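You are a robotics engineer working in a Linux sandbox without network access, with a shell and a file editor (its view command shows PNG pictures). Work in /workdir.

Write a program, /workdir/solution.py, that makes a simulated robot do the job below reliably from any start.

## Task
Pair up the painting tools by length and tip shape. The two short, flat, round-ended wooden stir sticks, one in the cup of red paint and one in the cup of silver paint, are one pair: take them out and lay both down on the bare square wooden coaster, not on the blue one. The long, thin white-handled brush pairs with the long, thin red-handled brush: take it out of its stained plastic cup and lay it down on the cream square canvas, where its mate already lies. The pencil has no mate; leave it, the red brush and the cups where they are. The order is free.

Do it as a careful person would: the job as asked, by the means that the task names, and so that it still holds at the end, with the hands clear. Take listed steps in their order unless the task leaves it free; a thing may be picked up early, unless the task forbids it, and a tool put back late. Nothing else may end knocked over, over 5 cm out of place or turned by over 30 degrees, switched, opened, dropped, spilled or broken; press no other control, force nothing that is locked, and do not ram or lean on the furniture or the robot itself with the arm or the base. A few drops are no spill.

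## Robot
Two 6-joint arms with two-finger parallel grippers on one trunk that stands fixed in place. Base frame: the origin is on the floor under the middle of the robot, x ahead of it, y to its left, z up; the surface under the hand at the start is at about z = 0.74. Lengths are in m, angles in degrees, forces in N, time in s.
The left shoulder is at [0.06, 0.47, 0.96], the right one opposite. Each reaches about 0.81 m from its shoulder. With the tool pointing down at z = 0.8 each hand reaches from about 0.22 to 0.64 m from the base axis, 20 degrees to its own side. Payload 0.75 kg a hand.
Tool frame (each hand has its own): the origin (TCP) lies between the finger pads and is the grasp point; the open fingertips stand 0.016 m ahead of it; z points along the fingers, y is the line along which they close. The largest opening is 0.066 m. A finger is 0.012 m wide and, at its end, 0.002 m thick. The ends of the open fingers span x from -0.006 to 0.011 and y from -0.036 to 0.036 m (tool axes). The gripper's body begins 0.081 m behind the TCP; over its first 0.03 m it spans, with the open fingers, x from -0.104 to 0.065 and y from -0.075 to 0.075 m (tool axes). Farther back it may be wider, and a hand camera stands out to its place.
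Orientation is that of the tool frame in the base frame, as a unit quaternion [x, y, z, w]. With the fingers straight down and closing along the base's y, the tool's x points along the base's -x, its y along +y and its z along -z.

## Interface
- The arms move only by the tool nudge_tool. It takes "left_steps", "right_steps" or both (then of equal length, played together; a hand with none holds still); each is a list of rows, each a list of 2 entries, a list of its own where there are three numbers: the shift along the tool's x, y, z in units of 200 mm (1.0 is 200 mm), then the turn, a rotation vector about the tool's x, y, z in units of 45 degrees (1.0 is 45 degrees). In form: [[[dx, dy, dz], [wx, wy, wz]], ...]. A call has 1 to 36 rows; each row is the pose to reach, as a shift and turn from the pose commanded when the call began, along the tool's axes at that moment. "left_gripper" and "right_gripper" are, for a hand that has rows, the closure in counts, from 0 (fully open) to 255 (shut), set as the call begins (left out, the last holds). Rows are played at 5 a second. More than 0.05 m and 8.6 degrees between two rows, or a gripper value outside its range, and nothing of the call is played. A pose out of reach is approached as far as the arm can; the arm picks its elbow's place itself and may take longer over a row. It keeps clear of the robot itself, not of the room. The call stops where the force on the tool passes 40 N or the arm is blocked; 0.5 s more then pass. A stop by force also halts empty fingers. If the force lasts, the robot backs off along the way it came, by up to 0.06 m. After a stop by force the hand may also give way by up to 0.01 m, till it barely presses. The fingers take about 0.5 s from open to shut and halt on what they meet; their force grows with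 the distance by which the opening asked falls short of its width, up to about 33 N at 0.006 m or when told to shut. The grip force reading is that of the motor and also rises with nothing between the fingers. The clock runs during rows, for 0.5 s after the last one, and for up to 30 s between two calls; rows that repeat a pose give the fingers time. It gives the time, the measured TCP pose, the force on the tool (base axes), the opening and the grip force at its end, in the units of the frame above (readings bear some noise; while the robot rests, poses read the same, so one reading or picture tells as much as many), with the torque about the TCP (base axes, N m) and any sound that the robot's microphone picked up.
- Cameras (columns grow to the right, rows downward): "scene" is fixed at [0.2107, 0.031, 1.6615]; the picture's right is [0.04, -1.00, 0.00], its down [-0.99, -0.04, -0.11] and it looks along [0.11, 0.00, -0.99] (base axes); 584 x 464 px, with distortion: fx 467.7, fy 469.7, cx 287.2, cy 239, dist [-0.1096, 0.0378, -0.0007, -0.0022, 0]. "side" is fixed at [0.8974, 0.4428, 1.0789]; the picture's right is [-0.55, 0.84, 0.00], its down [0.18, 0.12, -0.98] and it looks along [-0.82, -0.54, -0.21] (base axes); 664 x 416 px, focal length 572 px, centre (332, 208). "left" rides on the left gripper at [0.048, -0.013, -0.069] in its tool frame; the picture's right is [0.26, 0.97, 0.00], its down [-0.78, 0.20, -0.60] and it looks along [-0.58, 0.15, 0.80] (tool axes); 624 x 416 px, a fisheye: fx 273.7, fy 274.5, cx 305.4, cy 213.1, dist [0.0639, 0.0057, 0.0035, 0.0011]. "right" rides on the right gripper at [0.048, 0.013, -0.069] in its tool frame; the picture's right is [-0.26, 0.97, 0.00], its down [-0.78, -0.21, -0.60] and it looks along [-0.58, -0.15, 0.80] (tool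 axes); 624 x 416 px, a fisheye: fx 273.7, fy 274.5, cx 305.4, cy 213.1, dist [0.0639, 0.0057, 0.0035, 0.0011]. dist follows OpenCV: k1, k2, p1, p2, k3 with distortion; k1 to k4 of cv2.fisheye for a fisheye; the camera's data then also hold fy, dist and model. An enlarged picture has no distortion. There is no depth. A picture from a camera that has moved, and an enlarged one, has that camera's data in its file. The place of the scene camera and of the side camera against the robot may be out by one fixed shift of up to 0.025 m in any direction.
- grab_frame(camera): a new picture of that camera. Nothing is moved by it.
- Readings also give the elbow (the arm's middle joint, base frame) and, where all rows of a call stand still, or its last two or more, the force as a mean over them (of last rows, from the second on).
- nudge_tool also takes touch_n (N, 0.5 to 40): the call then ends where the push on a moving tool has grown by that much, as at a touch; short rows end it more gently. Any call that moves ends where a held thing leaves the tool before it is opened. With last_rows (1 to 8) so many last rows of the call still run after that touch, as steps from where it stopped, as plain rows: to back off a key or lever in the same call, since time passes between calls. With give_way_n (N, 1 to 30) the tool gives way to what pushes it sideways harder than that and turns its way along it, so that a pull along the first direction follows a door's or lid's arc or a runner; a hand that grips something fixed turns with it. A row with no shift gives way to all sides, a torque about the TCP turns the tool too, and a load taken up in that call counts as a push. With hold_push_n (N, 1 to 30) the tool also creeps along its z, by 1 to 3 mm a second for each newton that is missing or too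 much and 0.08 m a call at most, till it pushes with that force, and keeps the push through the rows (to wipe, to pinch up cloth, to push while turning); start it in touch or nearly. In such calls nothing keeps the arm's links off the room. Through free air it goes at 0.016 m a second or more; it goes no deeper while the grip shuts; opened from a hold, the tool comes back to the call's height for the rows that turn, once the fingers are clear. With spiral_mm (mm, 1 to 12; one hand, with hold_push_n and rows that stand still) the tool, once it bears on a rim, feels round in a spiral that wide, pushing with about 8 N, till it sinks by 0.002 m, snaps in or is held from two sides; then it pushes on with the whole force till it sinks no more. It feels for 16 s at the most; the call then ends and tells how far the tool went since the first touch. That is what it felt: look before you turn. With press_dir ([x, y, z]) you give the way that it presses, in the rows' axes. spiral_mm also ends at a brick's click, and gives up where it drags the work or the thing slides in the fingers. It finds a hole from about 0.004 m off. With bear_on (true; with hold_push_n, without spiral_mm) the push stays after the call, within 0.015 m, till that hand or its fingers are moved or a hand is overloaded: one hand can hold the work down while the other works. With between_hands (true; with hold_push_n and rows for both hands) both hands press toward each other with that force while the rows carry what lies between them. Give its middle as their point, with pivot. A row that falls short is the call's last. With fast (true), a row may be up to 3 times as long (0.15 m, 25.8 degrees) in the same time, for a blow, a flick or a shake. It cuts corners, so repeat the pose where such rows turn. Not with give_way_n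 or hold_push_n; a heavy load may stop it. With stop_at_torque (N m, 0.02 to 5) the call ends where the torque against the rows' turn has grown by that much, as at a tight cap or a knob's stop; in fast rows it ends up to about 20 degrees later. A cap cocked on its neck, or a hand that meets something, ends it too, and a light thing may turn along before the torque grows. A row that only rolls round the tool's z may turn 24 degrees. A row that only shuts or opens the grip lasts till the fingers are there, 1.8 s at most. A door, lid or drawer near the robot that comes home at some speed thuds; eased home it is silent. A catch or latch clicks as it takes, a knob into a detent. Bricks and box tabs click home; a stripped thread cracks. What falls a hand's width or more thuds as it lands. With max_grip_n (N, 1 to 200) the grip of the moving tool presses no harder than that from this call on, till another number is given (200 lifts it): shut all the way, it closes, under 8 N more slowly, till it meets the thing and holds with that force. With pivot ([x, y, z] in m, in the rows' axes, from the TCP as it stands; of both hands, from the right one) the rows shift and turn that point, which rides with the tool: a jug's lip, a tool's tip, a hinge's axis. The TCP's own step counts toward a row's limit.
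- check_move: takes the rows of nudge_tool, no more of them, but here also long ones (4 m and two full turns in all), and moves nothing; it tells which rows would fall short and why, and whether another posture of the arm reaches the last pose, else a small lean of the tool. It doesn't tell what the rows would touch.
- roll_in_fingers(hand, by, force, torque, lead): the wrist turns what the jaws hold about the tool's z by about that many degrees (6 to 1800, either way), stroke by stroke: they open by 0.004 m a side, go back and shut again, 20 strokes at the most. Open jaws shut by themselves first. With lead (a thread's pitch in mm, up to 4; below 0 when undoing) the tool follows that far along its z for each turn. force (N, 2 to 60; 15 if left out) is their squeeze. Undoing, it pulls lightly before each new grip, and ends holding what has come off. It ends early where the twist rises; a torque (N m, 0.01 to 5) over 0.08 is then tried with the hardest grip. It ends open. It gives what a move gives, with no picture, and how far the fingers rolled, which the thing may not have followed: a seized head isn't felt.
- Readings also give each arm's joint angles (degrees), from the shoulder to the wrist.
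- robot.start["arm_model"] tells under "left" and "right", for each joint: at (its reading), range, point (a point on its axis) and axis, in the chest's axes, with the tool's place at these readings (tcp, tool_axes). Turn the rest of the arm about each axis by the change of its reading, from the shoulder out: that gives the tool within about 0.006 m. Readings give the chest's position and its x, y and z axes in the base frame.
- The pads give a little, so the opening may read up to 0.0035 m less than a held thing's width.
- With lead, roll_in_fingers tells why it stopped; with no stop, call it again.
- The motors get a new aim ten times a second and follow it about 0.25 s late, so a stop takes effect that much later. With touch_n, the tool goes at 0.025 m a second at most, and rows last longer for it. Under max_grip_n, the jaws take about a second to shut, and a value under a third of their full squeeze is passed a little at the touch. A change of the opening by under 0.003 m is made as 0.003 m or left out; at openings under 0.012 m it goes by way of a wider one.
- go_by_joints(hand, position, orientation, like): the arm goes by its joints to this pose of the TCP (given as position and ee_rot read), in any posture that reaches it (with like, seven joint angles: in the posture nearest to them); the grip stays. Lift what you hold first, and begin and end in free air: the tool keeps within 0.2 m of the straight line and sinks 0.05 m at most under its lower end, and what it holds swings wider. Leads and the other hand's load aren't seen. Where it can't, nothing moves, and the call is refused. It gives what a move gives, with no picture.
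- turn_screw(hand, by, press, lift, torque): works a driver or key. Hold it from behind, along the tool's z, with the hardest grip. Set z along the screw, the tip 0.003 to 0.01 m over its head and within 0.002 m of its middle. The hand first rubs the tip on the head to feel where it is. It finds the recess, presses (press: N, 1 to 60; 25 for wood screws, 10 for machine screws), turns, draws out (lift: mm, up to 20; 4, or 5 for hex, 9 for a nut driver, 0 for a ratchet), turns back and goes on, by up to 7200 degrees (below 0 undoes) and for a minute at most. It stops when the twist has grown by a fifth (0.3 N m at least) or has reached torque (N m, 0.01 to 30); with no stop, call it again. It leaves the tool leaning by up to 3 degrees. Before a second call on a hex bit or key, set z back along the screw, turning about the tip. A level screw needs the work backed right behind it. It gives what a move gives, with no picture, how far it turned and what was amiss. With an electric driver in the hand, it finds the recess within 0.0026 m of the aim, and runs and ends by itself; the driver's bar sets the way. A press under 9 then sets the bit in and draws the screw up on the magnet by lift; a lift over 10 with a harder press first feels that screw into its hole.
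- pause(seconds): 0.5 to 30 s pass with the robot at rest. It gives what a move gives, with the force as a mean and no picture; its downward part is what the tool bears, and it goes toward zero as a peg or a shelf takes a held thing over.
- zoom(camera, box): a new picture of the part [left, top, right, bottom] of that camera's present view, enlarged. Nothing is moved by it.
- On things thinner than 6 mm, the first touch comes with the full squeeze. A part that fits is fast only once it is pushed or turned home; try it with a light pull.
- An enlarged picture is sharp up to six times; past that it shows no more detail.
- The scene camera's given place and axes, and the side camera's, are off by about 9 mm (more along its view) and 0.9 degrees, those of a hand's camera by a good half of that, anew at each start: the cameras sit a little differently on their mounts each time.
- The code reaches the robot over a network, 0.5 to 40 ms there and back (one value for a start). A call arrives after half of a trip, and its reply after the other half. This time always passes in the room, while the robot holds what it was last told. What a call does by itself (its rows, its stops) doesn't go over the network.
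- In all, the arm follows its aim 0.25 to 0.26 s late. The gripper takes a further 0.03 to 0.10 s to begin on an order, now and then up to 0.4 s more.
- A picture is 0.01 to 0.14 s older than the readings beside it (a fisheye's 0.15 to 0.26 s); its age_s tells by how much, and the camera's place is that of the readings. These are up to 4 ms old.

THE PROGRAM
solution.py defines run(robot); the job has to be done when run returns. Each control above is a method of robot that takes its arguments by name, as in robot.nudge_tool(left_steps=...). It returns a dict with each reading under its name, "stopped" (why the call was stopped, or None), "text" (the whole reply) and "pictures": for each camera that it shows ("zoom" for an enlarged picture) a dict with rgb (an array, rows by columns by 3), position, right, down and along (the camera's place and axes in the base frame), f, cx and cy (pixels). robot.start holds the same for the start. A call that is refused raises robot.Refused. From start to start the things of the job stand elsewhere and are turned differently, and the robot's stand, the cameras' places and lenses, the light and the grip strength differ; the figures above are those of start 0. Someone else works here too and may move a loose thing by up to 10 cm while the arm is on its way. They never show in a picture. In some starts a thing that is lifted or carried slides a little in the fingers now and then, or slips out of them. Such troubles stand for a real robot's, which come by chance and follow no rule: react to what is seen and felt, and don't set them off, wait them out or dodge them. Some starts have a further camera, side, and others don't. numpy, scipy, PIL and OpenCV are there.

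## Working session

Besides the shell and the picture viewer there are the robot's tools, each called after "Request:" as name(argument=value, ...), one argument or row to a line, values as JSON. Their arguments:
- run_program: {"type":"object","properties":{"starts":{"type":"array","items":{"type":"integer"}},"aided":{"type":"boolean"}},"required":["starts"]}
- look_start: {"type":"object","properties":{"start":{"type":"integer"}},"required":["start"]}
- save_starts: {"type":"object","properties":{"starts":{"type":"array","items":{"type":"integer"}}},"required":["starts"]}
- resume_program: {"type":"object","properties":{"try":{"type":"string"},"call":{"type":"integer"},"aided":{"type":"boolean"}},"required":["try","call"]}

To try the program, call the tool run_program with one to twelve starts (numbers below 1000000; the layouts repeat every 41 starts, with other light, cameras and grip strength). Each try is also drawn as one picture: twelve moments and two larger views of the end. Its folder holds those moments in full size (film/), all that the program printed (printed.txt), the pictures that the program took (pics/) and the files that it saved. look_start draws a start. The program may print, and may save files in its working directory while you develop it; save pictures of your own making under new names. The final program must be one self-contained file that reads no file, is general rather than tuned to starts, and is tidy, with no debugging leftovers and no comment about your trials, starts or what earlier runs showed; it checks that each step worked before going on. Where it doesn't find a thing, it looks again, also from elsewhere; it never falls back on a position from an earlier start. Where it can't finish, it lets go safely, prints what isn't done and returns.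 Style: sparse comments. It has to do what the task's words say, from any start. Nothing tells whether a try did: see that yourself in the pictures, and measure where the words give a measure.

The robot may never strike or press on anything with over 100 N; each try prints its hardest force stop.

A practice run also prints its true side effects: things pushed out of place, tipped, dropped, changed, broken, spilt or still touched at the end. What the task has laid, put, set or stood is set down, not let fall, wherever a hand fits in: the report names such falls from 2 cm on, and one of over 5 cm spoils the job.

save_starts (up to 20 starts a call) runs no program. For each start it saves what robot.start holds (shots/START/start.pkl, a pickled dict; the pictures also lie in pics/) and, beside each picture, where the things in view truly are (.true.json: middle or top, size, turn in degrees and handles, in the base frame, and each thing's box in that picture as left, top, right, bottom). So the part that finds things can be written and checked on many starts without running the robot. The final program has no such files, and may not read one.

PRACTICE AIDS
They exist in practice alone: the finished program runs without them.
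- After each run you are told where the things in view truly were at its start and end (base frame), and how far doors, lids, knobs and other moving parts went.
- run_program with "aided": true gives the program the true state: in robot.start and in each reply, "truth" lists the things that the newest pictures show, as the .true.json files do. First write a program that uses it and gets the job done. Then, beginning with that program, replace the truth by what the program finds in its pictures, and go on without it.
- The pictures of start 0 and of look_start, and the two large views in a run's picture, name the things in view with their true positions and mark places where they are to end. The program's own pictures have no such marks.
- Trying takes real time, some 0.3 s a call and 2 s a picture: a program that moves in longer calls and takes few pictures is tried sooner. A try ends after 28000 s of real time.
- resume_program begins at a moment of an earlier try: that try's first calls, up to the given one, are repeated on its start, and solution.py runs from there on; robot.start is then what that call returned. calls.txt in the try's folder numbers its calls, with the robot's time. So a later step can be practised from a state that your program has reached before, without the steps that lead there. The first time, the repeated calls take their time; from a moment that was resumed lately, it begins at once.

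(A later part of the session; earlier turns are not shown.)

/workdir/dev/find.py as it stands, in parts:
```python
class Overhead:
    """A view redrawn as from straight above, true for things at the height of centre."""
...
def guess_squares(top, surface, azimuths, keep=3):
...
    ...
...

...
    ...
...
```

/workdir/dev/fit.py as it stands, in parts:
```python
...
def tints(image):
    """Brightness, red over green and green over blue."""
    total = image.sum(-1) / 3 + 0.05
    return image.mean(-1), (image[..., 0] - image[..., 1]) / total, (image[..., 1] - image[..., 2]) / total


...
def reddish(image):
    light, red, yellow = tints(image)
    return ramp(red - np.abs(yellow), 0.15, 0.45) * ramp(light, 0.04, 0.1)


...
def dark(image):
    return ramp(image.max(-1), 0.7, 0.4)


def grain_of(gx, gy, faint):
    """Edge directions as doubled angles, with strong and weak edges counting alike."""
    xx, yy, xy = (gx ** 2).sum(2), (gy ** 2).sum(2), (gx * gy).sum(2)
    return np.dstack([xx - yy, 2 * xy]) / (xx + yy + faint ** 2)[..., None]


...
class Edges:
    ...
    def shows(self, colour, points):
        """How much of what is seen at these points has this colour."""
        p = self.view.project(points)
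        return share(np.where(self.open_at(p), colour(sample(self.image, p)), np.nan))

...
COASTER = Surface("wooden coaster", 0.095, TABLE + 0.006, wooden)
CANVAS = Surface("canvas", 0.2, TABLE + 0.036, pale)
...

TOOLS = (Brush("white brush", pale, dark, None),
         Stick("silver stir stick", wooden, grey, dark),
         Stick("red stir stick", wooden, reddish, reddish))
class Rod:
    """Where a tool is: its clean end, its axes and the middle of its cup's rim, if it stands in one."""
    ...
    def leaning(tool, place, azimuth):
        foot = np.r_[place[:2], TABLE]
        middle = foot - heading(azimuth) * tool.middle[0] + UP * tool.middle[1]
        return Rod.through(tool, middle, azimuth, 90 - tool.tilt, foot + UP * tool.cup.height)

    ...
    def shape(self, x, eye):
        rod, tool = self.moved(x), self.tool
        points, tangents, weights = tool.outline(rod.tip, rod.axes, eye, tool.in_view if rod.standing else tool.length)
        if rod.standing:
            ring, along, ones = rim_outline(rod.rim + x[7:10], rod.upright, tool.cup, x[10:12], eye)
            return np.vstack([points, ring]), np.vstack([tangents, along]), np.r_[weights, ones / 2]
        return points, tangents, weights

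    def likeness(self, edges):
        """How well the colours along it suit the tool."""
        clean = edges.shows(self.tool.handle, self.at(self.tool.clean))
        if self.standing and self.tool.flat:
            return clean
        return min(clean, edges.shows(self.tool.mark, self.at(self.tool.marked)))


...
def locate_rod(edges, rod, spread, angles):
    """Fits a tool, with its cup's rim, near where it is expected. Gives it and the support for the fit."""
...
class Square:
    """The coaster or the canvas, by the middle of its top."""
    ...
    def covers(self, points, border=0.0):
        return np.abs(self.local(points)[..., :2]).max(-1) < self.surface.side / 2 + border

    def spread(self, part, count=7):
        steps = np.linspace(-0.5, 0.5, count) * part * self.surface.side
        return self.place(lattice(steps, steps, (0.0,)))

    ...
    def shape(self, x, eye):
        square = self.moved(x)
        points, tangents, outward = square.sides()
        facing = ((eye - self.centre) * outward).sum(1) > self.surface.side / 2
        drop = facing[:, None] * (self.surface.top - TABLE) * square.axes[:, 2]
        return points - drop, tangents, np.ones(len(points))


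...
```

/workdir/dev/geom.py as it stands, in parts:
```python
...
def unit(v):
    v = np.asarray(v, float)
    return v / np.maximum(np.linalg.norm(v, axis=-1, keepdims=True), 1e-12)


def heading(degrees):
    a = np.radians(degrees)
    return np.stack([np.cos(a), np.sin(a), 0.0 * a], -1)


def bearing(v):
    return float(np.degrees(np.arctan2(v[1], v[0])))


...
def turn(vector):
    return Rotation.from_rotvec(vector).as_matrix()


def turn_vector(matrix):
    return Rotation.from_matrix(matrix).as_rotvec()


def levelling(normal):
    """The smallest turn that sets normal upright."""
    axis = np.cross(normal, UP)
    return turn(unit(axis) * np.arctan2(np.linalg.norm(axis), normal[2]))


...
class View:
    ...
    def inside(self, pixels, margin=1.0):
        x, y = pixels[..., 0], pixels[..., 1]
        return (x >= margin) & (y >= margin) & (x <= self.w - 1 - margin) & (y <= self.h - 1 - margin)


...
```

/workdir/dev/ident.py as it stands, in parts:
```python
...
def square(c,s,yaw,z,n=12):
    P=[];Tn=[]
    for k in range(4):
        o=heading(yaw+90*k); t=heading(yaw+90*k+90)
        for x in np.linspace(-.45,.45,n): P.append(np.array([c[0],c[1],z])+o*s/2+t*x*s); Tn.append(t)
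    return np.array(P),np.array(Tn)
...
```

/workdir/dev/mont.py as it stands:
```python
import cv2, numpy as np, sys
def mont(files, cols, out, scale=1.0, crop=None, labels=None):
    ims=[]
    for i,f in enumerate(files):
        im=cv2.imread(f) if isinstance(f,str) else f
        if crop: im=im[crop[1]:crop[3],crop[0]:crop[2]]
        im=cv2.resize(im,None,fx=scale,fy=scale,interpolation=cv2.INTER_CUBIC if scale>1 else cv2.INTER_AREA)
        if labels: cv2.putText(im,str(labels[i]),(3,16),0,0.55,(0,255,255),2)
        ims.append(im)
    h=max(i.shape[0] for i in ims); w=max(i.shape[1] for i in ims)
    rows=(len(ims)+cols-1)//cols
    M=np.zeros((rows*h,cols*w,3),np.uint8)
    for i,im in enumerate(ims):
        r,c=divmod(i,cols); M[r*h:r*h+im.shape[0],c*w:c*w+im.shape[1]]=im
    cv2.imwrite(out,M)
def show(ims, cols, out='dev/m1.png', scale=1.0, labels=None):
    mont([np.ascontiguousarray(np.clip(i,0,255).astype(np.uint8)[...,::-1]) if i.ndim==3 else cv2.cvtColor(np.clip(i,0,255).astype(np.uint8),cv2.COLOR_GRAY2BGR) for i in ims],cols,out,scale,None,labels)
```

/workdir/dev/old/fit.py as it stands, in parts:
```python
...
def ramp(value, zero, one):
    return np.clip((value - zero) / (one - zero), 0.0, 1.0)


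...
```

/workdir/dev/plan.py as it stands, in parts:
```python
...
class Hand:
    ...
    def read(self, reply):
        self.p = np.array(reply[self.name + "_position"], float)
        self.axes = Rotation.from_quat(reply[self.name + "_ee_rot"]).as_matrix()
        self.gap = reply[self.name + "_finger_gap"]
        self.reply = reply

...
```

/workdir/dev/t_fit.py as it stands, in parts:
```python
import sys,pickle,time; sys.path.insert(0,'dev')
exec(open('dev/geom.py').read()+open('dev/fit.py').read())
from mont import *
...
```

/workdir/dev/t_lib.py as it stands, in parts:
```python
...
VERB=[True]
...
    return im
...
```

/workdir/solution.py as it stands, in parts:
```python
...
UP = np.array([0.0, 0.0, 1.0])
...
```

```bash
def fit_square(edges, square, spread, angle):
    """Gives the fitted square, and the support for each of its sides (0 where hidden)."""
    spread = np.r_[spread, np.radians([angle, angle, 5.0])]
    depths = [np.r_[unit(square.centre - edges.view.origin) * d * spread[2], np.zeros(3)] for d in (0.0, -1.0, 1.0)]
    x, _, support = max((edges.refine(square.shape, x, spread, (22, 14, 9, 6, 4, 3, 2.5)) for x in depths),
                        key=lambda fit: fit[1])
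    sides = np.array([share(side) for side in np.split(support, 4)])
    LOG('  square', square.surface.name, square.centre, x[:3] * 1e3, np.degrees(x[3:]), sides, edges.shows(square.surface.colour, square.moved(x).spread(0.8)))
    return square.moved(x), sides


def find_square(camera, frame, surface):
    """Gives the square and a close-up of it in which it lies at its true height, or None."""
    for value, guess in guess_squares(workspace(frame, surface.top), surface, np.arange(0, 90, 3.0)):
        LOG('  guess', surface.name, value, guess.centre)
        if value < 0.5:
            break
        edges = camera.close_up(guess.spread(1.0, 2), 0.035)
        square, sides = fit_square(edges, guess, [0.008, 0.008, 0.015], camera.doubt)
        if sides.min() > 0.2 and sides.mean() > 0.5 and edges.shows(surface.colour, square.spread(0.8)) > 0.6:
            centre, level = edges.view.at_height(square.centre, surface.top), levelling(square.axes[:, 2])
            edges.view.origin = centre + level @ (edges.view.origin - square.centre)
            edges.view.axes = level @ edges.view.axes
            return Square(surface, centre, level @ square.axes), edges
    return None


def find_mate(edges, canvas):
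    """The line of the red brush on the canvas, as points along it, or None."""
    top = Overhead(edges, canvas.centre + UP * 0.004, 0.15, 0.0015)
    red = (reddish(top.image) * top.seen > 0.4) & canvas.covers(top.points, -0.004)
    labels, count = ndimage.label(red)
    if not count:
        return None
    points = top.points[labels == np.bincount(labels[red]).argmax()]
    middle = points.mean(0)
    along = np.linalg.svd(points - middle, full_matrices=False)[2][0]
    if np.ptp(points @ along) < 0.025:
        return None
    along = along * np.sign(along @ (canvas.centre - middle) + 1e-9)
    return middle + np.linspace(-0.08, 0.16, 25)[:, None] * along


def find_cups(frame):
    """Round rims of a cup's size, each with how red and how dark it is inside."""
    top = workspace(frame, TABLE + PAPER_CUP.height)
    radial = heading(np.arange(0, 360, 5.0))
    rims = top.edged(np.vstack([radial * 0.024, radial * 0.027]), np.tile(np.cross(UP, radial), (2, 1)))
    cups = []
    for value, place, _ in top.peaks(lambda _: rims, (0,), 10, 0.04):
        inside = place + np.vstack([radial * 0.008, radial * 0.016])
        if value > 0.22:
            cups.append((value, place, {paint: frame.shows(paint, inside) for paint in (reddish, dark)}))
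    LOG('  cups', [(round(float(v), 2), p[:2].round(3).tolist(), np.round(list(c.values()), 1).tolist()) for v, p, c in cups])
    return cups


def find_standing(camera, cups, tool):
    def suits(cup):
        return cup[0] + 0.5 * (cup[2][tool.paint] if tool.paint else 1 - max(cup[2].values()))

    for cup in sorted(cups, key=suits, reverse=True)[:3]:
        if suits(cup) - cup[0] < 0.2:
            continue
        tips = np.array([Rod.leaning(tool, cup[1], azimuth).tip for azimuth in range(0, 360, 45)])
        edges = camera.close_up(np.vstack([tips, cup[1]]), 0.012)
        rod, support = locate_rod(edges, Rod.leaning(tool, cup[1], 0.0), [0.006, 0.006, 0.02],
                                  (camera.doubt + 1.0, camera.doubt + 1.0, 150.0))
        if support > 0.5 and rod.likeness(edges) > 0.5:
            return Rod.leaning(tool, edges.view.at_height(rod.rim, TABLE + tool.cup.height), bearing(rod.axes[:, 0]))
    return None


def guess_lying(top, tool, keep):
    handle, mark = tool.handle(top.image), tool.mark(top.image)

    def score(azimuth):
        rod = Rod.through(tool, np.zeros(3), azimuth, 0.0)
        points, tangents, _ = tool.outline(rod.tip, rod.axes, UP, tool.length)
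        marked, side = rod.at(tool.marked), rod.axes[:, 1] * 0.0095
        contrast = top.mean(mark, np.vstack([marked, marked + side, marked - side]),
                            np.repeat([3.0, -1.5, -1.5], len(marked)))
        return (top.edged(points, tangents) + 0.5 * contrast) * (0.2 + 0.8 * top.mean(handle, rod.at(tool.clean)))

    return [(value, Rod.through(tool, place, azimuth, 0.0))
            for value, place, azimuth in top.peaks(score, np.arange(0, 360, 5.0), keep, 0.012)]


def confirm_lying(edges, guess, spread, angles):
    rod, support = locate_rod(edges, guess, spread, angles)
    return rod if support > 0.45 and rod.likeness(edges) > 0.5 else None


def find_laid(edges, square, tool):
    """The tool lying on or against the square of this close-up, or None."""
    top = Overhead(edges, square.centre + UP * tool.half_thick, square.surface.side / 2 + 0.07, 0.0015)
    for value, guess in guess_lying(top, tool, 3):
        LOG('  laid?', tool.name, value, guess.middle)
        rod = value > 0.25 and confirm_lying(edges, guess, [0.003, 0.003, 0.002], (1.0, 1.0, 2.0))
        if rod:
            return rod
    return None


def find_lying(camera, frame, tool, squares):
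    for value, guess in guess_lying(workspace(frame, TABLE + 0.005), tool, 5):
        LOG('  lying?', tool.name, value, guess.middle)
        if value < 0.2:
            break
        edges = camera.close_up(guess.extent(), 0.03)
        rod = confirm_lying(edges, guess, [0.005, 0.005, 0.025], (4.0, 4.0, 3.0))
        if rod:
            floor = max([TABLE] + [square.surface.top for square in squares
                                   if square.covers(edges.view.at_height(rod.middle, square.surface.top), 0.01)])
            return Rod.through(tool, edges.view.at_height(rod.middle, floor + tool.half_thick),
                               bearing(rod.axes[:, 0]), 0.0)
    return None


def find_clutter(frame):
    """Points where something other than the bare table shows: all of them, and those of bulky things."""
    top = workspace(frame, TABLE + 0.02)
    busy = ((pale(top.image) < 0.4) & (top.seen > 0)).astype(np.uint8)
    disc = cv2.getStructuringElement(cv2.MORPH_ELLIPSE, (9, 9))
    bulky = cv2.morphologyEx(cv2.morphologyEx(busy, cv2.MORPH_CLOSE, np.ones((3, 3), np.uint8)), cv2.MORPH_OPEN, disc)
    return top.points[(busy > 0) | (top.seen == 0)], top.points[bulky > 0]


class Camera:
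    """The fixed camera, shifted to agree with what the hands have measured."""

    doubt = 1.0

    def __init__(self, robot, name):
        self.robot, self.name = robot, name
        self.lens = View(robot.start["pictures"][name])
        self.shift = np.zeros(3)

    def stated(self):
        return copy.copy(self.lens)

    def corrected(self, view):
        view.origin = view.origin + self.shift
        return view

    def hidden(self, view):
        return None

    def edges(self, picture):
        view = self.corrected(View(picture))
        return Edges(view, self.hidden(view))

    def frame(self):
        return self.edges(self.robot.grab_frame(camera=self.name)["pictures"][self.name])

    def close_up(self, points, border):
        """An enlarged picture round these points."""
        view = self.corrected(self.stated())
        pixels = view.project(np.vstack([points + sign * border * view.axes[:, k] for sign in (-1, 1) for k in (0, 1)]))
        low, high, size = pixels.min(0), pixels.max(0), np.array([view.w, view.h])
        half = np.clip((high - low).max() / 2, view.w / 12, 190)
        middle = np.clip((low + high) / 2, half, size - half)
        box = [int(v) for v in np.r_[middle - half, middle + half]]
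        return self.edges(self.robot.zoom(camera=self.name, box=box)["pictures"]["zoom"])


class HandCamera(Camera):
    """A hand's camera, placed where the fingers show it to be."""

    doubt = 4.0

    def __init__(self, robot, hand):
        super().__init__(robot, hand.name)
        self.hand, self.mount, self.certainty = hand, np.zeros(6), 0.0
        self.seat = hand.axes.T @ (self.lens.origin - hand.p), hand.axes.T @ self.lens.axes

    def stated(self):
        view = copy.copy(self.lens)
        view.origin, view.axes = self.hand.p + self.hand.axes @ self.seat[0], self.hand.axes @ self.seat[1]
        return view

    def corrected(self, view):
        view.origin = view.origin + self.hand.axes @ self.mount[:3]
        view.axes = turn(self.hand.axes @ self.mount[3:]) @ view.axes
        return view

    def hidden(self, view):
        return finger_mask(view, self.hand.p, self.hand.axes, self.hand.gap)

    def calibrate(self):
        if self.certainty < 0.8 and self.hand.gap > OPEN - 0.002:
            view = View(self.robot.grab_frame(camera=self.name)["pictures"][self.name])
            mount, certainty = fit_mount(view, self.hand.p, self.hand.axes)
            LOG('  mount', mount[:3] * 1e3, certainty)
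            if certainty > max(self.certainty, 0.55):
                self.mount, self.certainty = mount, certainty
EOF
cat > dev/t_lib.py <<'EOF'
import sys,pickle,time,glob; sys.path.insert(0,'dev')
import numpy as np
np.set_printoptions(precision=3,suppress=True,linewidth=200)
VERB=[True]
def LOG(*a):
    if VERB[0]: print(*[np.round(x,3) if isinstance(x,(float,np.floating)) else x for x in a])
def KEEP(*a): pass
for f in ('geom','fit','find'): exec(compile(open(f'dev/{f}.py').read(),f'dev/{f}.py','exec'))
from mont import show
def draw(edges,pts,im=None,col=(0,255,0)):
    im=edges.view.rgb.copy() if im is None else im
    for u,v in edges.view.project(pts):
        if abs(u)<5e3 and abs(v)<5e3: cv2.circle(im,(int(round(u)),int(round(v))),1,col,-1)
    return im
class Fake:
    doubt=1.0
    def __init__(s,pics): s.pics=pics
    def close_up(s,points,border):
        best=None
        for p in s.pics:
            v=View(p); px=v.project(points.mean(0)); d=np.linalg.norm(px-[v.w/2,v.h/2])/v.f[0]
            if best is None or d<best[0]: best=(d,v)
        s.last=Edges(best[1]); return s.last
EOF
cat > dev/t_scene.py <<'EOF'
exec(open('dev/t_lib.py').read())
ims=[]
for s in sys.argv[1:]:
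    L=pickle.load(open(f'runs/004_start{s}/log.pkl','rb'))
    T={t['name']:t for t in L[0]['truth']} if isinstance(L[0]['truth'],list) else L[0]['truth']
    print('== start',s); t0=time.time()
    frame=Edges(View(L[0]['pic'])); cam=Fake([L[i]['pic'] for i in range(1,6)])
    for surf,n in ((COASTER,'square coaster'),(CANVAS,'stretched canvas')):
        r=find_square(cam,frame,surf)
        if r:
            print('SQ',n,(r[0].centre-T[n]['centre'])[:2]*1e3); im=draw(r[1],r[0].shape(np.zeros(6),r[1].view.origin)[0])
            if surf is CANVAS: im=draw(r[1],find_mate(r[1],r[0]),im,(0,0,255))
            ims.append(im)
        else: ims.append(cam.last.view.rgb)
    cups=find_cups(frame)
    for tool,n,c in zip(TOOLS,('art brush','silver stir stick','red stir stick'),('stained cup','silver paint cup','red paint cup')):
        r=find_standing(cam,cups,tool)
        if r: print('ROD',n,(r.rim-T[c]['centre'])[:2]*1e3,wrap(bearing(r.axes[:,0])-T[n]['yaw']-90)); ims.append(draw(cam.last,r.shape(np.zeros(12),cam.last.view.origin)[0]))
        else: print('MISSING',n); ims.append(cam.last.view.rgb)
    print('time',time.time()-t0)
show(ims,5,scale=0.5)
EOF
python3 dev/t_scene.py 0 1 2 4 10 15
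```

```text
== start 0
  guess wooden coaster 1.262 [ 0.465 -0.083  0.746]
  square wooden coaster [ 0.465 -0.083  0.746] [  5.363  -3.803 -13.042] [-0.244  2.174 -1.322] [0.984 0.97  0.967 0.966] 1.0
SQ square coaster [ 14.715 -26.656]
  guess canvas 1.19 [0.328 0.172 0.776]
  square canvas [0.328 0.172 0.776] [  1.605   1.825 -15.796] [-0.132 -0.221 -0.503] [0.721 0.979 0.99  0.994] 0.918
SQ stretched canvas [ 17.03  -28.186]
  cups [(0.75, [0.345, -0.185], [0.0, 1.0]), (0.74, [0.66, 0.455], [0.0, 0.7]), (0.71, [0.325, -0.025], [1.0, 0.1]), (0.52, [0.495, 0.073], [0.0, 0.2]), (0.49, [0.705, -0.445], [0.0, 0.0]), (0.43, [0.803, -0.512], [0.0, 0.2]), (0.37, [0.465, -0.395], [0.0, 1.0]), (0.37, [0.615, 0.548], [0.7, 0.3]), (0.37, [0.685, -0.138], [0.0, 0.0]), (0.34, [0.338, -0.238], [0.0, 0.0])]
  rod white brush [0. 0. 0.] [0. 0. 0. 0.] 0.0 0.0 like 0.0
  rod white brush [ 1.376  0.069 -6.673] [  -0.097   -0.28  -159.313    0.   ] 0.966 0.793 like 1.0
ROD art brush [ 14.18 -27.75] 1.0015687185135107
  rod silver stir stick [  2.386  -3.154 -19.488] [-0.034  0.292 98.423  0.426] 0.979 0.91 like 0.917
ROD silver stir stick [ 14.379 -23.334] -2.3342998083764996
  rod red stir stick [  3.914  -0.675 -23.698] [-0.406  1.173 37.637 -1.71 ] 0.962 0.827 like 1.0
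ROD red stir stick [ 15.767 -24.166] -7.369155820921094
time 4.56407904624939
== start 1
  guess wooden coaster 1.185 [0.595 0.015 0.746]
  square wooden coaster [0.595 0.015 0.746] [-0.797  1.371  0.928] [0.101 0.162 0.683] [0.997 0.997 0.982 0.993] 1.0
SQ square coaster [22.166 21.139]
  guess canvas 1.405 [0.33  0.323 0.776]
  square canvas [0.33  0.323 0.776] [0.798 0.643 2.096] [-0.246 -0.502  0.19 ] [0.955 0.995 0.996 0.999] 0.918
SQ stretched canvas [20.097 23.318]
  cups [(0.73, [0.328, 0.122], [1.0, 0.3]), (0.72, [0.35, -0.04], [0.0, 1.0]), (0.57, [0.5, 0.22], [0.1, 0.2]), (0.35, [0.615, -0.068], [0.0, 0.2]), (0.32, [0.525, -0.075], [0.0, 0.2]), (0.32, [0.605, -0.258], [0.0, 1.0]), (0.31, [0.49, -0.262], [0.0, 0.9]), (0.3, [0.605, 0.06], [0.0, 0.0]), (0.3, [0.525, -0.17], [0.0, 0.7]), (0.3, [0.492, -0.348], [0.0, 0.9])]
  rod white brush [1.647 3.469 9.57 ] [   0.591   -0.309 -158.574    0.   ] 0.946 0.728 like 0.873
ROD art brush [20.212 23.196] 1.9399843821972809
  rod silver stir stick [ -3.236  -2.104 -11.1  ] [-1.115 -0.507 98.899 -1.237] 0.93 0.868 like 0.917
ROD silver stir stick [20.304 21.504] -3.460674842008018
  rod red stir stick [ -2.795  -1.938 -14.273] [ 0.226 -0.084 37.672  0.063] 0.936 0.886 like 1.0
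ROD red stir stick [19.593 22.596] -7.076165942808018
time 3.496319055557251
== start 2
  guess wooden coaster 1.329 [0.603 0.    0.746]
  square wooden coaster [0.603 0.    0.746] [  8.863  -3.286 -32.365] [0.501 2.355 0.858] [0.986 0.97  0.983 0.969] 1.0
SQ square coaster [ 4.324 23.899]
  guess canvas 1.174 [0.375 0.213 0.776]
  square canvas [0.375 0.213 0.776] [ -2.948   8.447 -29.282] [-0.008  0.131 -0.223] [0.8   0.994 0.996 0.997] 0.918
SQ stretched canvas [10.974 17.946]
  cups [(0.73, [0.37, 0.022], [1.0, 0.3]), (0.72, [0.39, -0.132], [0.0, 1.0]), (0.62, [0.535, 0.12], [0.1, 0.3]), (0.53, [0.22, -0.23], [0.0, 0.0]), (0.43, [0.745, -0.38], [0.0, 0.1]), (0.41, [0.585, 0.315], [0.0, 0.3]), (0.38, [0.727, -0.092], [0.0, 0.0]), (0.37, [0.22, -0.28], [0.0, 0.0]), (0.36, [0.775, -0.322], [0.0, 1.0]), (0.35, [0.51, -0.332], [0.0, 1.0])]
  rod white brush [0. 0. 0.] [0. 0. 0. 0.] 0.0 0.0 like 0.0
  rod white brush [  2.776   0.506 -13.356] [   0.389   -0.089 -160.639    0.   ] 0.961 0.799 like 1.0
ROD art brush [ 4.827 20.552] -0.4503653696049241
  rod silver stir stick [  0.194  -1.887 -18.582] [-0.492  0.04  98.78  -0.669] 0.99 0.688 like 0.917
ROD silver stir stick [ 9.121 30.83 ] -2.5746187903009172
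  rod red stir stick [  1.697  -0.083 -28.806] [-0.295  0.647 39.307 -2.006] 0.96 0.714 like 1.0
ROD red stir stick [10.624 25.556] -5.776117371453381
time 4.551703691482544
== start 4
  guess wooden coaster 1.202 [ 0.605 -0.065  0.746]
  square wooden coaster [ 0.605 -0.065  0.746] [ 1.607 -2.213 -5.319] [ 0.964  1.84  -1.394] [0.99  0.978 0.976 0.982] 1.0
SQ square coaster [ 25.069 -32.628]
  guess canvas 1.201 [0.333 0.165 0.776]
  square canvas [0.333 0.165 0.776] [-0.836  0.056 -7.938] [-0.592 -0.526  0.599] [0.959 0.987 0.987 0.978] 0.918
SQ stretched canvas [ 21.044 -33.985]
  cups [(0.8, [0.662, 0.46], [0.0, 0.5]), (0.77, [0.332, -0.035], [1.0, 0.3]), (0.74, [0.355, -0.195], [0.0, 1.0]), (0.51, [0.502, 0.065], [0.0, 0.2]), (0.44, [0.733, -0.45], [0.0, 0.0]), (0.41, [0.552, 0.258], [0.0, 0.3]), (0.39, [0.76, -0.39], [0.0, 1.0]), (0.37, [0.602, -0.22], [0.0, 0.2]), (0.37, [0.768, -0.12], [0.0, 0.0]), (0.37, [0.628, 0.575], [0.8, 0.1])]
  rod white brush [0. 0. 0.] [0. 0. 0. 0.] 0.0 0.0 like 0.0
  rod white brush [0. 0. 0.] [0. 0. 0. 0.] 0.0 0.0 like 0.0
  rod white brush [-0.398  3.66   2.221] [  -0.229   -0.315 -158.376    0.   ] 0.974 0.833 like 1.0
ROD art brush [ 22.588 -31.789] 1.9495833795207886
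  rod silver stir stick [  1.343  -3.89  -12.375] [ 0.447 -0.405 99.251  1.663] 0.992 0.922 like 0.917
ROD silver stir stick [ 25.121 -33.776] -1.7702971336689188
  rod red stir stick [ 1.427  1.106 -5.624] [-0.323  0.395 39.019 -3.821] 0.958 0.826 like 1.0
ROD red stir stick [ 23.469 -32.303] -6.2162374229429815
time 4.603595018386841
== start 10
  guess wooden coaster 1.216 [ 0.505 -0.022  0.746]
  square wooden coaster [ 0.505 -0.022  0.746] [ 0.976 -1.172 22.739] [-0.026 -0.086 -0.463] [0.997 0.998 0.997 0.997] 1.0
SQ square coaster [ 9.337 -9.257]
  guess canvas 1.172 [0.312 0.248 0.776]
  square canvas [0.312 0.248 0.776] [-0.878  1.48   1.324] [ 0.423 -0.562 -0.062] [0.942 0.993 0.986 0.81 ] 0.918
SQ stretched canvas [ 1.289 -0.523]
  cups [(0.73, [0.335, -0.122], [0.0, 1.0]), (0.69, [0.31, 0.042], [1.0, 0.2]), (0.49, [0.488, 0.14], [0.0, 0.1]), (0.42, [0.542, 0.32], [0.0, 0.0]), (0.39, [0.655, 0.505], [0.0, 0.0]), (0.33, [0.468, -0.028], [0.0, 0.0]), (0.32, [0.47, -0.345], [0.0, 0.9]), (0.32, [0.395, 0.277], [0.0, 0.0]), (0.32, [0.54, -0.018], [0.0, 0.0]), (0.31, [0.558, 0.428], [0.0, 0.0])]
  rod white brush [ 1.693 -0.849 24.41 ] [   1.214    0.401 -159.744    0.   ] 0.952 0.788 like 1.0
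ROD art brush [ 7.963 -4.403] 0.02253619311716193
  rod silver stir stick [0.498 0.897 5.248] [-0.839  0.167 98.577 -1.521] 0.949 0.891 like 0.894
ROD silver stir stick [  4.29  -11.871] -2.941602102232423
  rod red stir stick [ 3.786 -0.152  4.293] [ -1.14    0.714  39.662 -11.669] 0.891 0.889 like 1.0
ROD red stir stick [ 2.689 -7.042] -6.492716471035834
time 3.7241320610046387
== start 15
  guess wooden coaster 1.157 [ 0.595 -0.09   0.746]
  square wooden coaster [ 0.595 -0.09   0.746] [  3.463  -2.912 -14.894] [-0.051  0.459 -1.151] [0.999 0.997 0.998 0.995] 1.0
SQ square coaster [3.311 7.213]
  guess canvas 1.202 [0.368 0.258 0.776]
  square canvas [0.368 0.258 0.776] [-1.325  0.963 -5.578] [ 0.099  0.084 -0.524] [0.807 0.995 0.989 0.996] 0.918
SQ stretched canvas [6.656 7.684]
  cups [(0.76, [0.385, -0.103], [0.0, 1.0]), (0.73, [0.363, 0.058], [1.0, 0.3]), (0.63, [0.532, 0.158], [0.0, 0.3]), (0.37, [0.735, -0.062], [0.0, 0.0]), (0.37, [0.795, -0.042], [0.0, 0.0]), (0.36, [0.575, -0.053], [0.0, 0.0]), (0.35, [0.738, -0.282], [0.0, 0.0]), (0.34, [0.54, -0.488], [0.0, 0.0]), (0.33, [0.512, -0.312], [0.0, 1.0]), (0.33, [0.73, -0.178], [0.0, 0.0])]
  rod white brush [ 2.426 -0.616  5.265] [   0.034   -0.145 -160.908    0.   ] 0.953 0.816 like 1.0
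ROD art brush [5.393 7.082] -0.7262796234504094
  rod silver stir stick [ -2.48   -2.681 -20.143] [-0.48  -0.303 99.176 -2.022] 0.981 0.903 like 0.917
ROD silver stir stick [3.929 9.487] -2.482572307574088
  rod red stir stick [  0.14    0.256 -22.281] [ 0.147 -0.143 38.98  -3.921] 0.913 0.876 like 1.0
ROD red stir stick [4.647 9.203] -5.896788249394433
time 3.3246374130249023
```

```bash
cd /workdir && python3 - <<'EOF'
s=open('dev/find.py').read()
a=s.index('def find_mate'); b=s.index('def find_cups')
s=s[:a]+'''def refind_square(camera, square):
    """The square as a hand camera sees it from just above, levelled about the hand. Also gives that turn."""
    frame, surface, p = camera.frame(), square.surface, camera.hand.p
    top = Overhead(frame, square.centre, surface.side / 2 + 0.07, 0.002)
    fits = []
    for _, guess in guess_squares(top, surface, bearing(square.axes[:, 0]) + np.arange(-44, 46, 4.0)):
        fitted, sides = fit_square(frame, guess, [0.008, 0.008, 0.008], camera.doubt)
        if np.sort(sides)[1] > 0.45 and frame.shows(surface.colour, fitted.spread(0.8)) > 0.6:
            fits.append((sides.sum(), fitted))
    if not fits:
        return None
    fitted = max(fits, key=lambda fit: fit[0])[1]
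    level = levelling(fitted.axes[:, 2])
    return Square(surface, p + level @ (fitted.centre - p), level @ fitted.axes), level


def things_on(edges, square):
    """Points of a close-up where something lies on the square."""
    top = Overhead(edges, square.centre + UP * 0.004, square.surface.side / 2, 0.003)
    return top.points[(square.surface.colour(top.image) < 0.3) & (top.seen > 0) & square.covers(top.points, -0.008)]


'''+s[b:]
s=s.replace('''def find_cups(frame):
    """Round rims of a cup's size, each with how red and how dark it is inside."""''','''def find_cups(frame):
    """Round rims of a cup's size, each with how much it shows of every tool's paint."""''')
s=s.replace("{paint: frame.shows(paint, inside) for paint in (reddish, dark)}","{tool: frame.shows(tool.paint, inside) for tool in TOOLS}")
s=s.replace('''    def suits(cup):
        return cup[0] + 0.5 * (cup[2][tool.paint] if tool.paint else 1 - max(cup[2].values()))

    for cup in sorted(cups, key=suits, reverse=True)[:3]:
        if suits(cup) - cup[0] < 0.2:
            continue
        tips = np.array([Rod.leaning(tool, cup[1], azimuth).tip for azimuth in range(0, 360, 45)])
        edges = camera.close_up(np.vstack([tips, cup[1]]), 0.012)
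        rod, support = locate_rod(edges, Rod.leaning(tool, cup[1], 0.0), [0.006, 0.006, 0.02],''','''    for _, place, _ in sorted(cups, key=lambda cup: -cup[0] - 0.5 * min(cup[2][tool], 0.5))[:3]:
        tips = np.array([Rod.leaning(tool, place, azimuth).tip for azimuth in range(0, 360, 45)])
        edges = camera.close_up(np.vstack([tips, place]), 0.012)
        rod, support = locate_rod(edges, Rod.leaning(tool, place, 0.0), [0.006, 0.006, 0.02],''')
s=s.replace("if support > 0.5 and rod.likeness(edges) > 0.5:\n            return Rod.leaning","inside = rod.rim + heading(np.arange(0, 360, 10)) * 0.013\n        if support > 0.5 and rod.likeness(edges) > 0.5 and (not tool.flat or edges.shows(tool.paint, inside) > 0.3):\n            return Rod.leaning")
open('dev/find.py','w').write(s)
s=open('dev/fit.py').read()
s=s.replace('''def grain_of''','''def sooty(image):
    return dark(image) * (1 - reddish(image))


def purple(image):
    _, red, yellow = tints(image)
    return ramp(np.minimum(red, -yellow), 0.0, 0.08) * (1 - reddish(image))


def grain_of''')
s=s.replace('''pale, dark, None)''','''pale, dark, purple)''').replace("wooden, grey, dark)","wooden, grey, sooty)")
open('dev/fit.py','w').write(s)
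s=open('dev/t_scene.py').read()
s=s.replace("find_mate(r[1],r[0])","things_on(r[1],r[0])")
open('dev/t_scene.py','w').write(s)
EOF
cat > dev/t_hover.py <<'EOF'
exec(open('dev/t_lib.py').read())
VERB[0]=len(sys.argv)<3
ims=[]; rng=np.random.default_rng(1)
class H: pass
for d in sys.argv[1:]:
    L=pickle.load(open(f'{d}/log.pkl','rb'))
    for i,e in enumerate(L):
        if not e['tag'].startswith('hover '): continue
        name=e['tag'][6:]; T=L[i+2]['truth']
        surf,n=(CANVAS,'stretched canvas') if 'brush' in name else (COASTER,'square coaster')
        hand=H(); hand.p,hand.axes,hand.gap=e['p'],e['axes'],e['gap']
        cam=HandCamera.__new__(HandCamera); cam.hand=hand; cam.mount=e['mount']
        fr=cam.edges(e['pic']); cam.frame=lambda: fr
        t0=time.time()
        r=refind_square(cam,Square(surf,np.r_[T[n]['centre'][:2]+rng.normal(0,.012,2),surf.top],turn(UP*np.radians(T[n]['yaw']))))
        if r is None: print(d,name,'NONE'); ims.append(fr.view.rgb); continue
        sq,level=r
        tool=TOOLS[0] if 'brush' in name else TOOLS[1]
        y=T[name]['yaw']; 
        grip=hand.p+level@hand.axes[:,2]*0.003
        f=-(level@hand.axes)[:,0]; f[2]=0; f=unit(f)
        mid=grip+f*(tool.length/2-tool.grip)
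        err=(sq.centre-mid)-(np.r_[T[n]['centre'][:2],surf.top]-T[name]['centre'])
        zgrip=T[name]['centre'][2]+(tool.length/2-tool.grip)*np.cos(np.radians(T[name]['tilt']))
        print(d[-7:],name[:6],'abs',(sq.centre-np.r_[T[n]['centre'][:2],surf.top])*1e3,'rel along/across',np.round([err@f*1e3,err@np.cross(UP,f)*1e3],1),'dz',round(((grip[2]-sq.centre[2])-(zgrip-surf.top))*1e3,1),'lev',np.degrees(turn_vector(level))[:2],round(time.time()-t0,1))
        back=Square(surf,hand.p+level.T@(sq.centre-hand.p),level.T@sq.axes)
        ims.append(draw(fr,back.shape(np.zeros(6),fr.view.origin)[0]))
show(ims[:12],3,scale=0.8)
EOF
python3 dev/t_hover.py runs/005_start0 runs/006_start{1,2,3,4,5,6}; python3 dev/t_scene.py 0 4 | grep -E "cups|ROD|MISS"; python3 dev/t_hover.py runs/005_start0 runs/006_start{1,2,3} >/dev/null
```

```text
_start0 art br abs [ 3.767 17.946 -0.592] rel along/across [-17.8 -22.9] dz -5.1 lev [-1.279 -1.064] 0.4
_start0 silver abs [3.698 7.04  4.912] rel along/across [ 1. -2.] dz -4.0 lev [-1.362 -0.099] 0.2
_start0 red st abs [3.851 6.586 7.644] rel along/across [3.5 0.8] dz -1.8 lev [1.404 0.418] 0.2
_start1 art br abs [-4.949  5.71   1.284] rel along/across [ 2.3 -3.3] dz -3.9 lev [-1.42  -0.093] 0.3
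runs/006_start1 silver stir stick NONE
runs/006_start1 red stir stick NONE
runs/006_start2 art brush NONE
_start2 silver abs [ 9.568 -2.422 -4.403] rel along/across [-0.5 -2.3] dz -3.4 lev [ 1.494 -2.273] 0.3
_start2 red st abs [12.94  -6.881 -2.965] rel along/across [-2.8 -4.7] dz 1.1 lev [ 0.937 -2.853] 0.3
runs/006_start3 art brush NONE
_start3 silver abs [2.904 9.984 3.832] rel along/across [ 0.5 -0. ] dz -0.6 lev [-1.764  0.302] 0.3
_start3 red st abs [-1.394 12.38   4.388] rel along/across [4.1 1.7] dz 1.0 lev [-1.48   0.694] 0.3
_start4 art br abs [-36.2    14.281  -4.89 ] rel along/across [ 34.3 -10.8] dz 6.2 lev [-1.28   0.247] 0.4
_start4 silver abs [ 7.636 -4.492 -4.433] rel along/across [ 0.5 -1.8] dz 2.9 lev [-0.69 -2.26] 0.3
_start4 red st abs [10.011 -8.012 -4.59 ] rel along/across [ 0.8 -4.1] dz 6.4 lev [-1.46  -2.375] 0.3
_start5 art br abs [-3.738 -4.479 -1.815] rel along/across [-1.8  0.8] dz 1.4 lev [-0.011 -0.23 ] 0.4
_start5 silver abs [ 7.53   1.09  -4.937] rel along/across [ 1.  -1.1] dz 3.6 lev [ 0.477 -1.096] 0.2
_start5 red st abs [ 9.553 -2.155 -3.288] rel along/across [-2.2 -5. ] dz -3.9 lev [ 0.115 -2.172] 0.2
_start6 art br abs [15.668 18.711 -4.544] rel along/across [-24.  -11.5] dz 1.6 lev [-1.2   -1.811] 0.4
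_start6 silver abs [ 4.815  3.489 -0.1  ] rel along/across [2.2 1.7] dz -1.0 lev [-0.049 -0.994] 0.2
_start6 red st abs [ 6.823 -2.23   1.062] rel along/across [2.3 2.1] dz -0.7 lev [-1.644  3.911] 0.3
  cups [(0.75, [0.345, -0.185], [0.0, 1.0, 0.0]), (0.74, [0.66, 0.455], [0.0, 0.7, 0.0]), (0.71, [0.325, -0.025], [0.0, 0.0, 1.0]), (0.52, [0.495, 0.073], [0.4, 0.2, 0.0]), (0.49, [0.705, -0.445], [0.0, 0.0, 0.0]), (0.43, [0.803, -0.512], [0.0, 0.2, 0.0]), (0.37, [0.465, -0.395], [0.1, 1.0, 0.0]), (0.37, [0.615, 0.548], [0.0, 0.1, 0.7]), (0.37, [0.685, -0.138], [0.0, 0.0, 0.0]), (0.34, [0.338, -0.238], [0.0, 0.0, 0.0])]
MISSING art brush
ROD silver stir stick [ 14.379 -23.334] -2.3342998083764996
ROD red stir stick [ 15.767 -24.166] -7.369155820921094
  cups [(0.8, [0.662, 0.46], [0.0, 0.5, 0.0]), (0.77, [0.332, -0.035], [0.0, 0.0, 1.0]), (0.74, [0.355, -0.195], [0.0, 1.0, 0.0]), (0.51, [0.502, 0.065], [0.4, 0.2, 0.0]), (0.44, [0.733, -0.45], [0.0, 0.0, 0.0]), (0.41, [0.552, 0.258], [0.0, 0.3, 0.0]), (0.39, [0.76, -0.39], [0.0, 1.0, 0.0]), (0.37, [0.602, -0.22], [0.0, 0.2, 0.0]), (0.37, [0.768, -0.12], [0.0, 0.0, 0.0]), (0.37, [0.628, 0.575], [0.0, 0.0, 0.8])]
MISSING art brush
ROD silver stir stick [ 25.121 -33.776] -1.7702971336689188
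ROD red stir stick [ 23.469 -32.303] -6.2162374229429815
```

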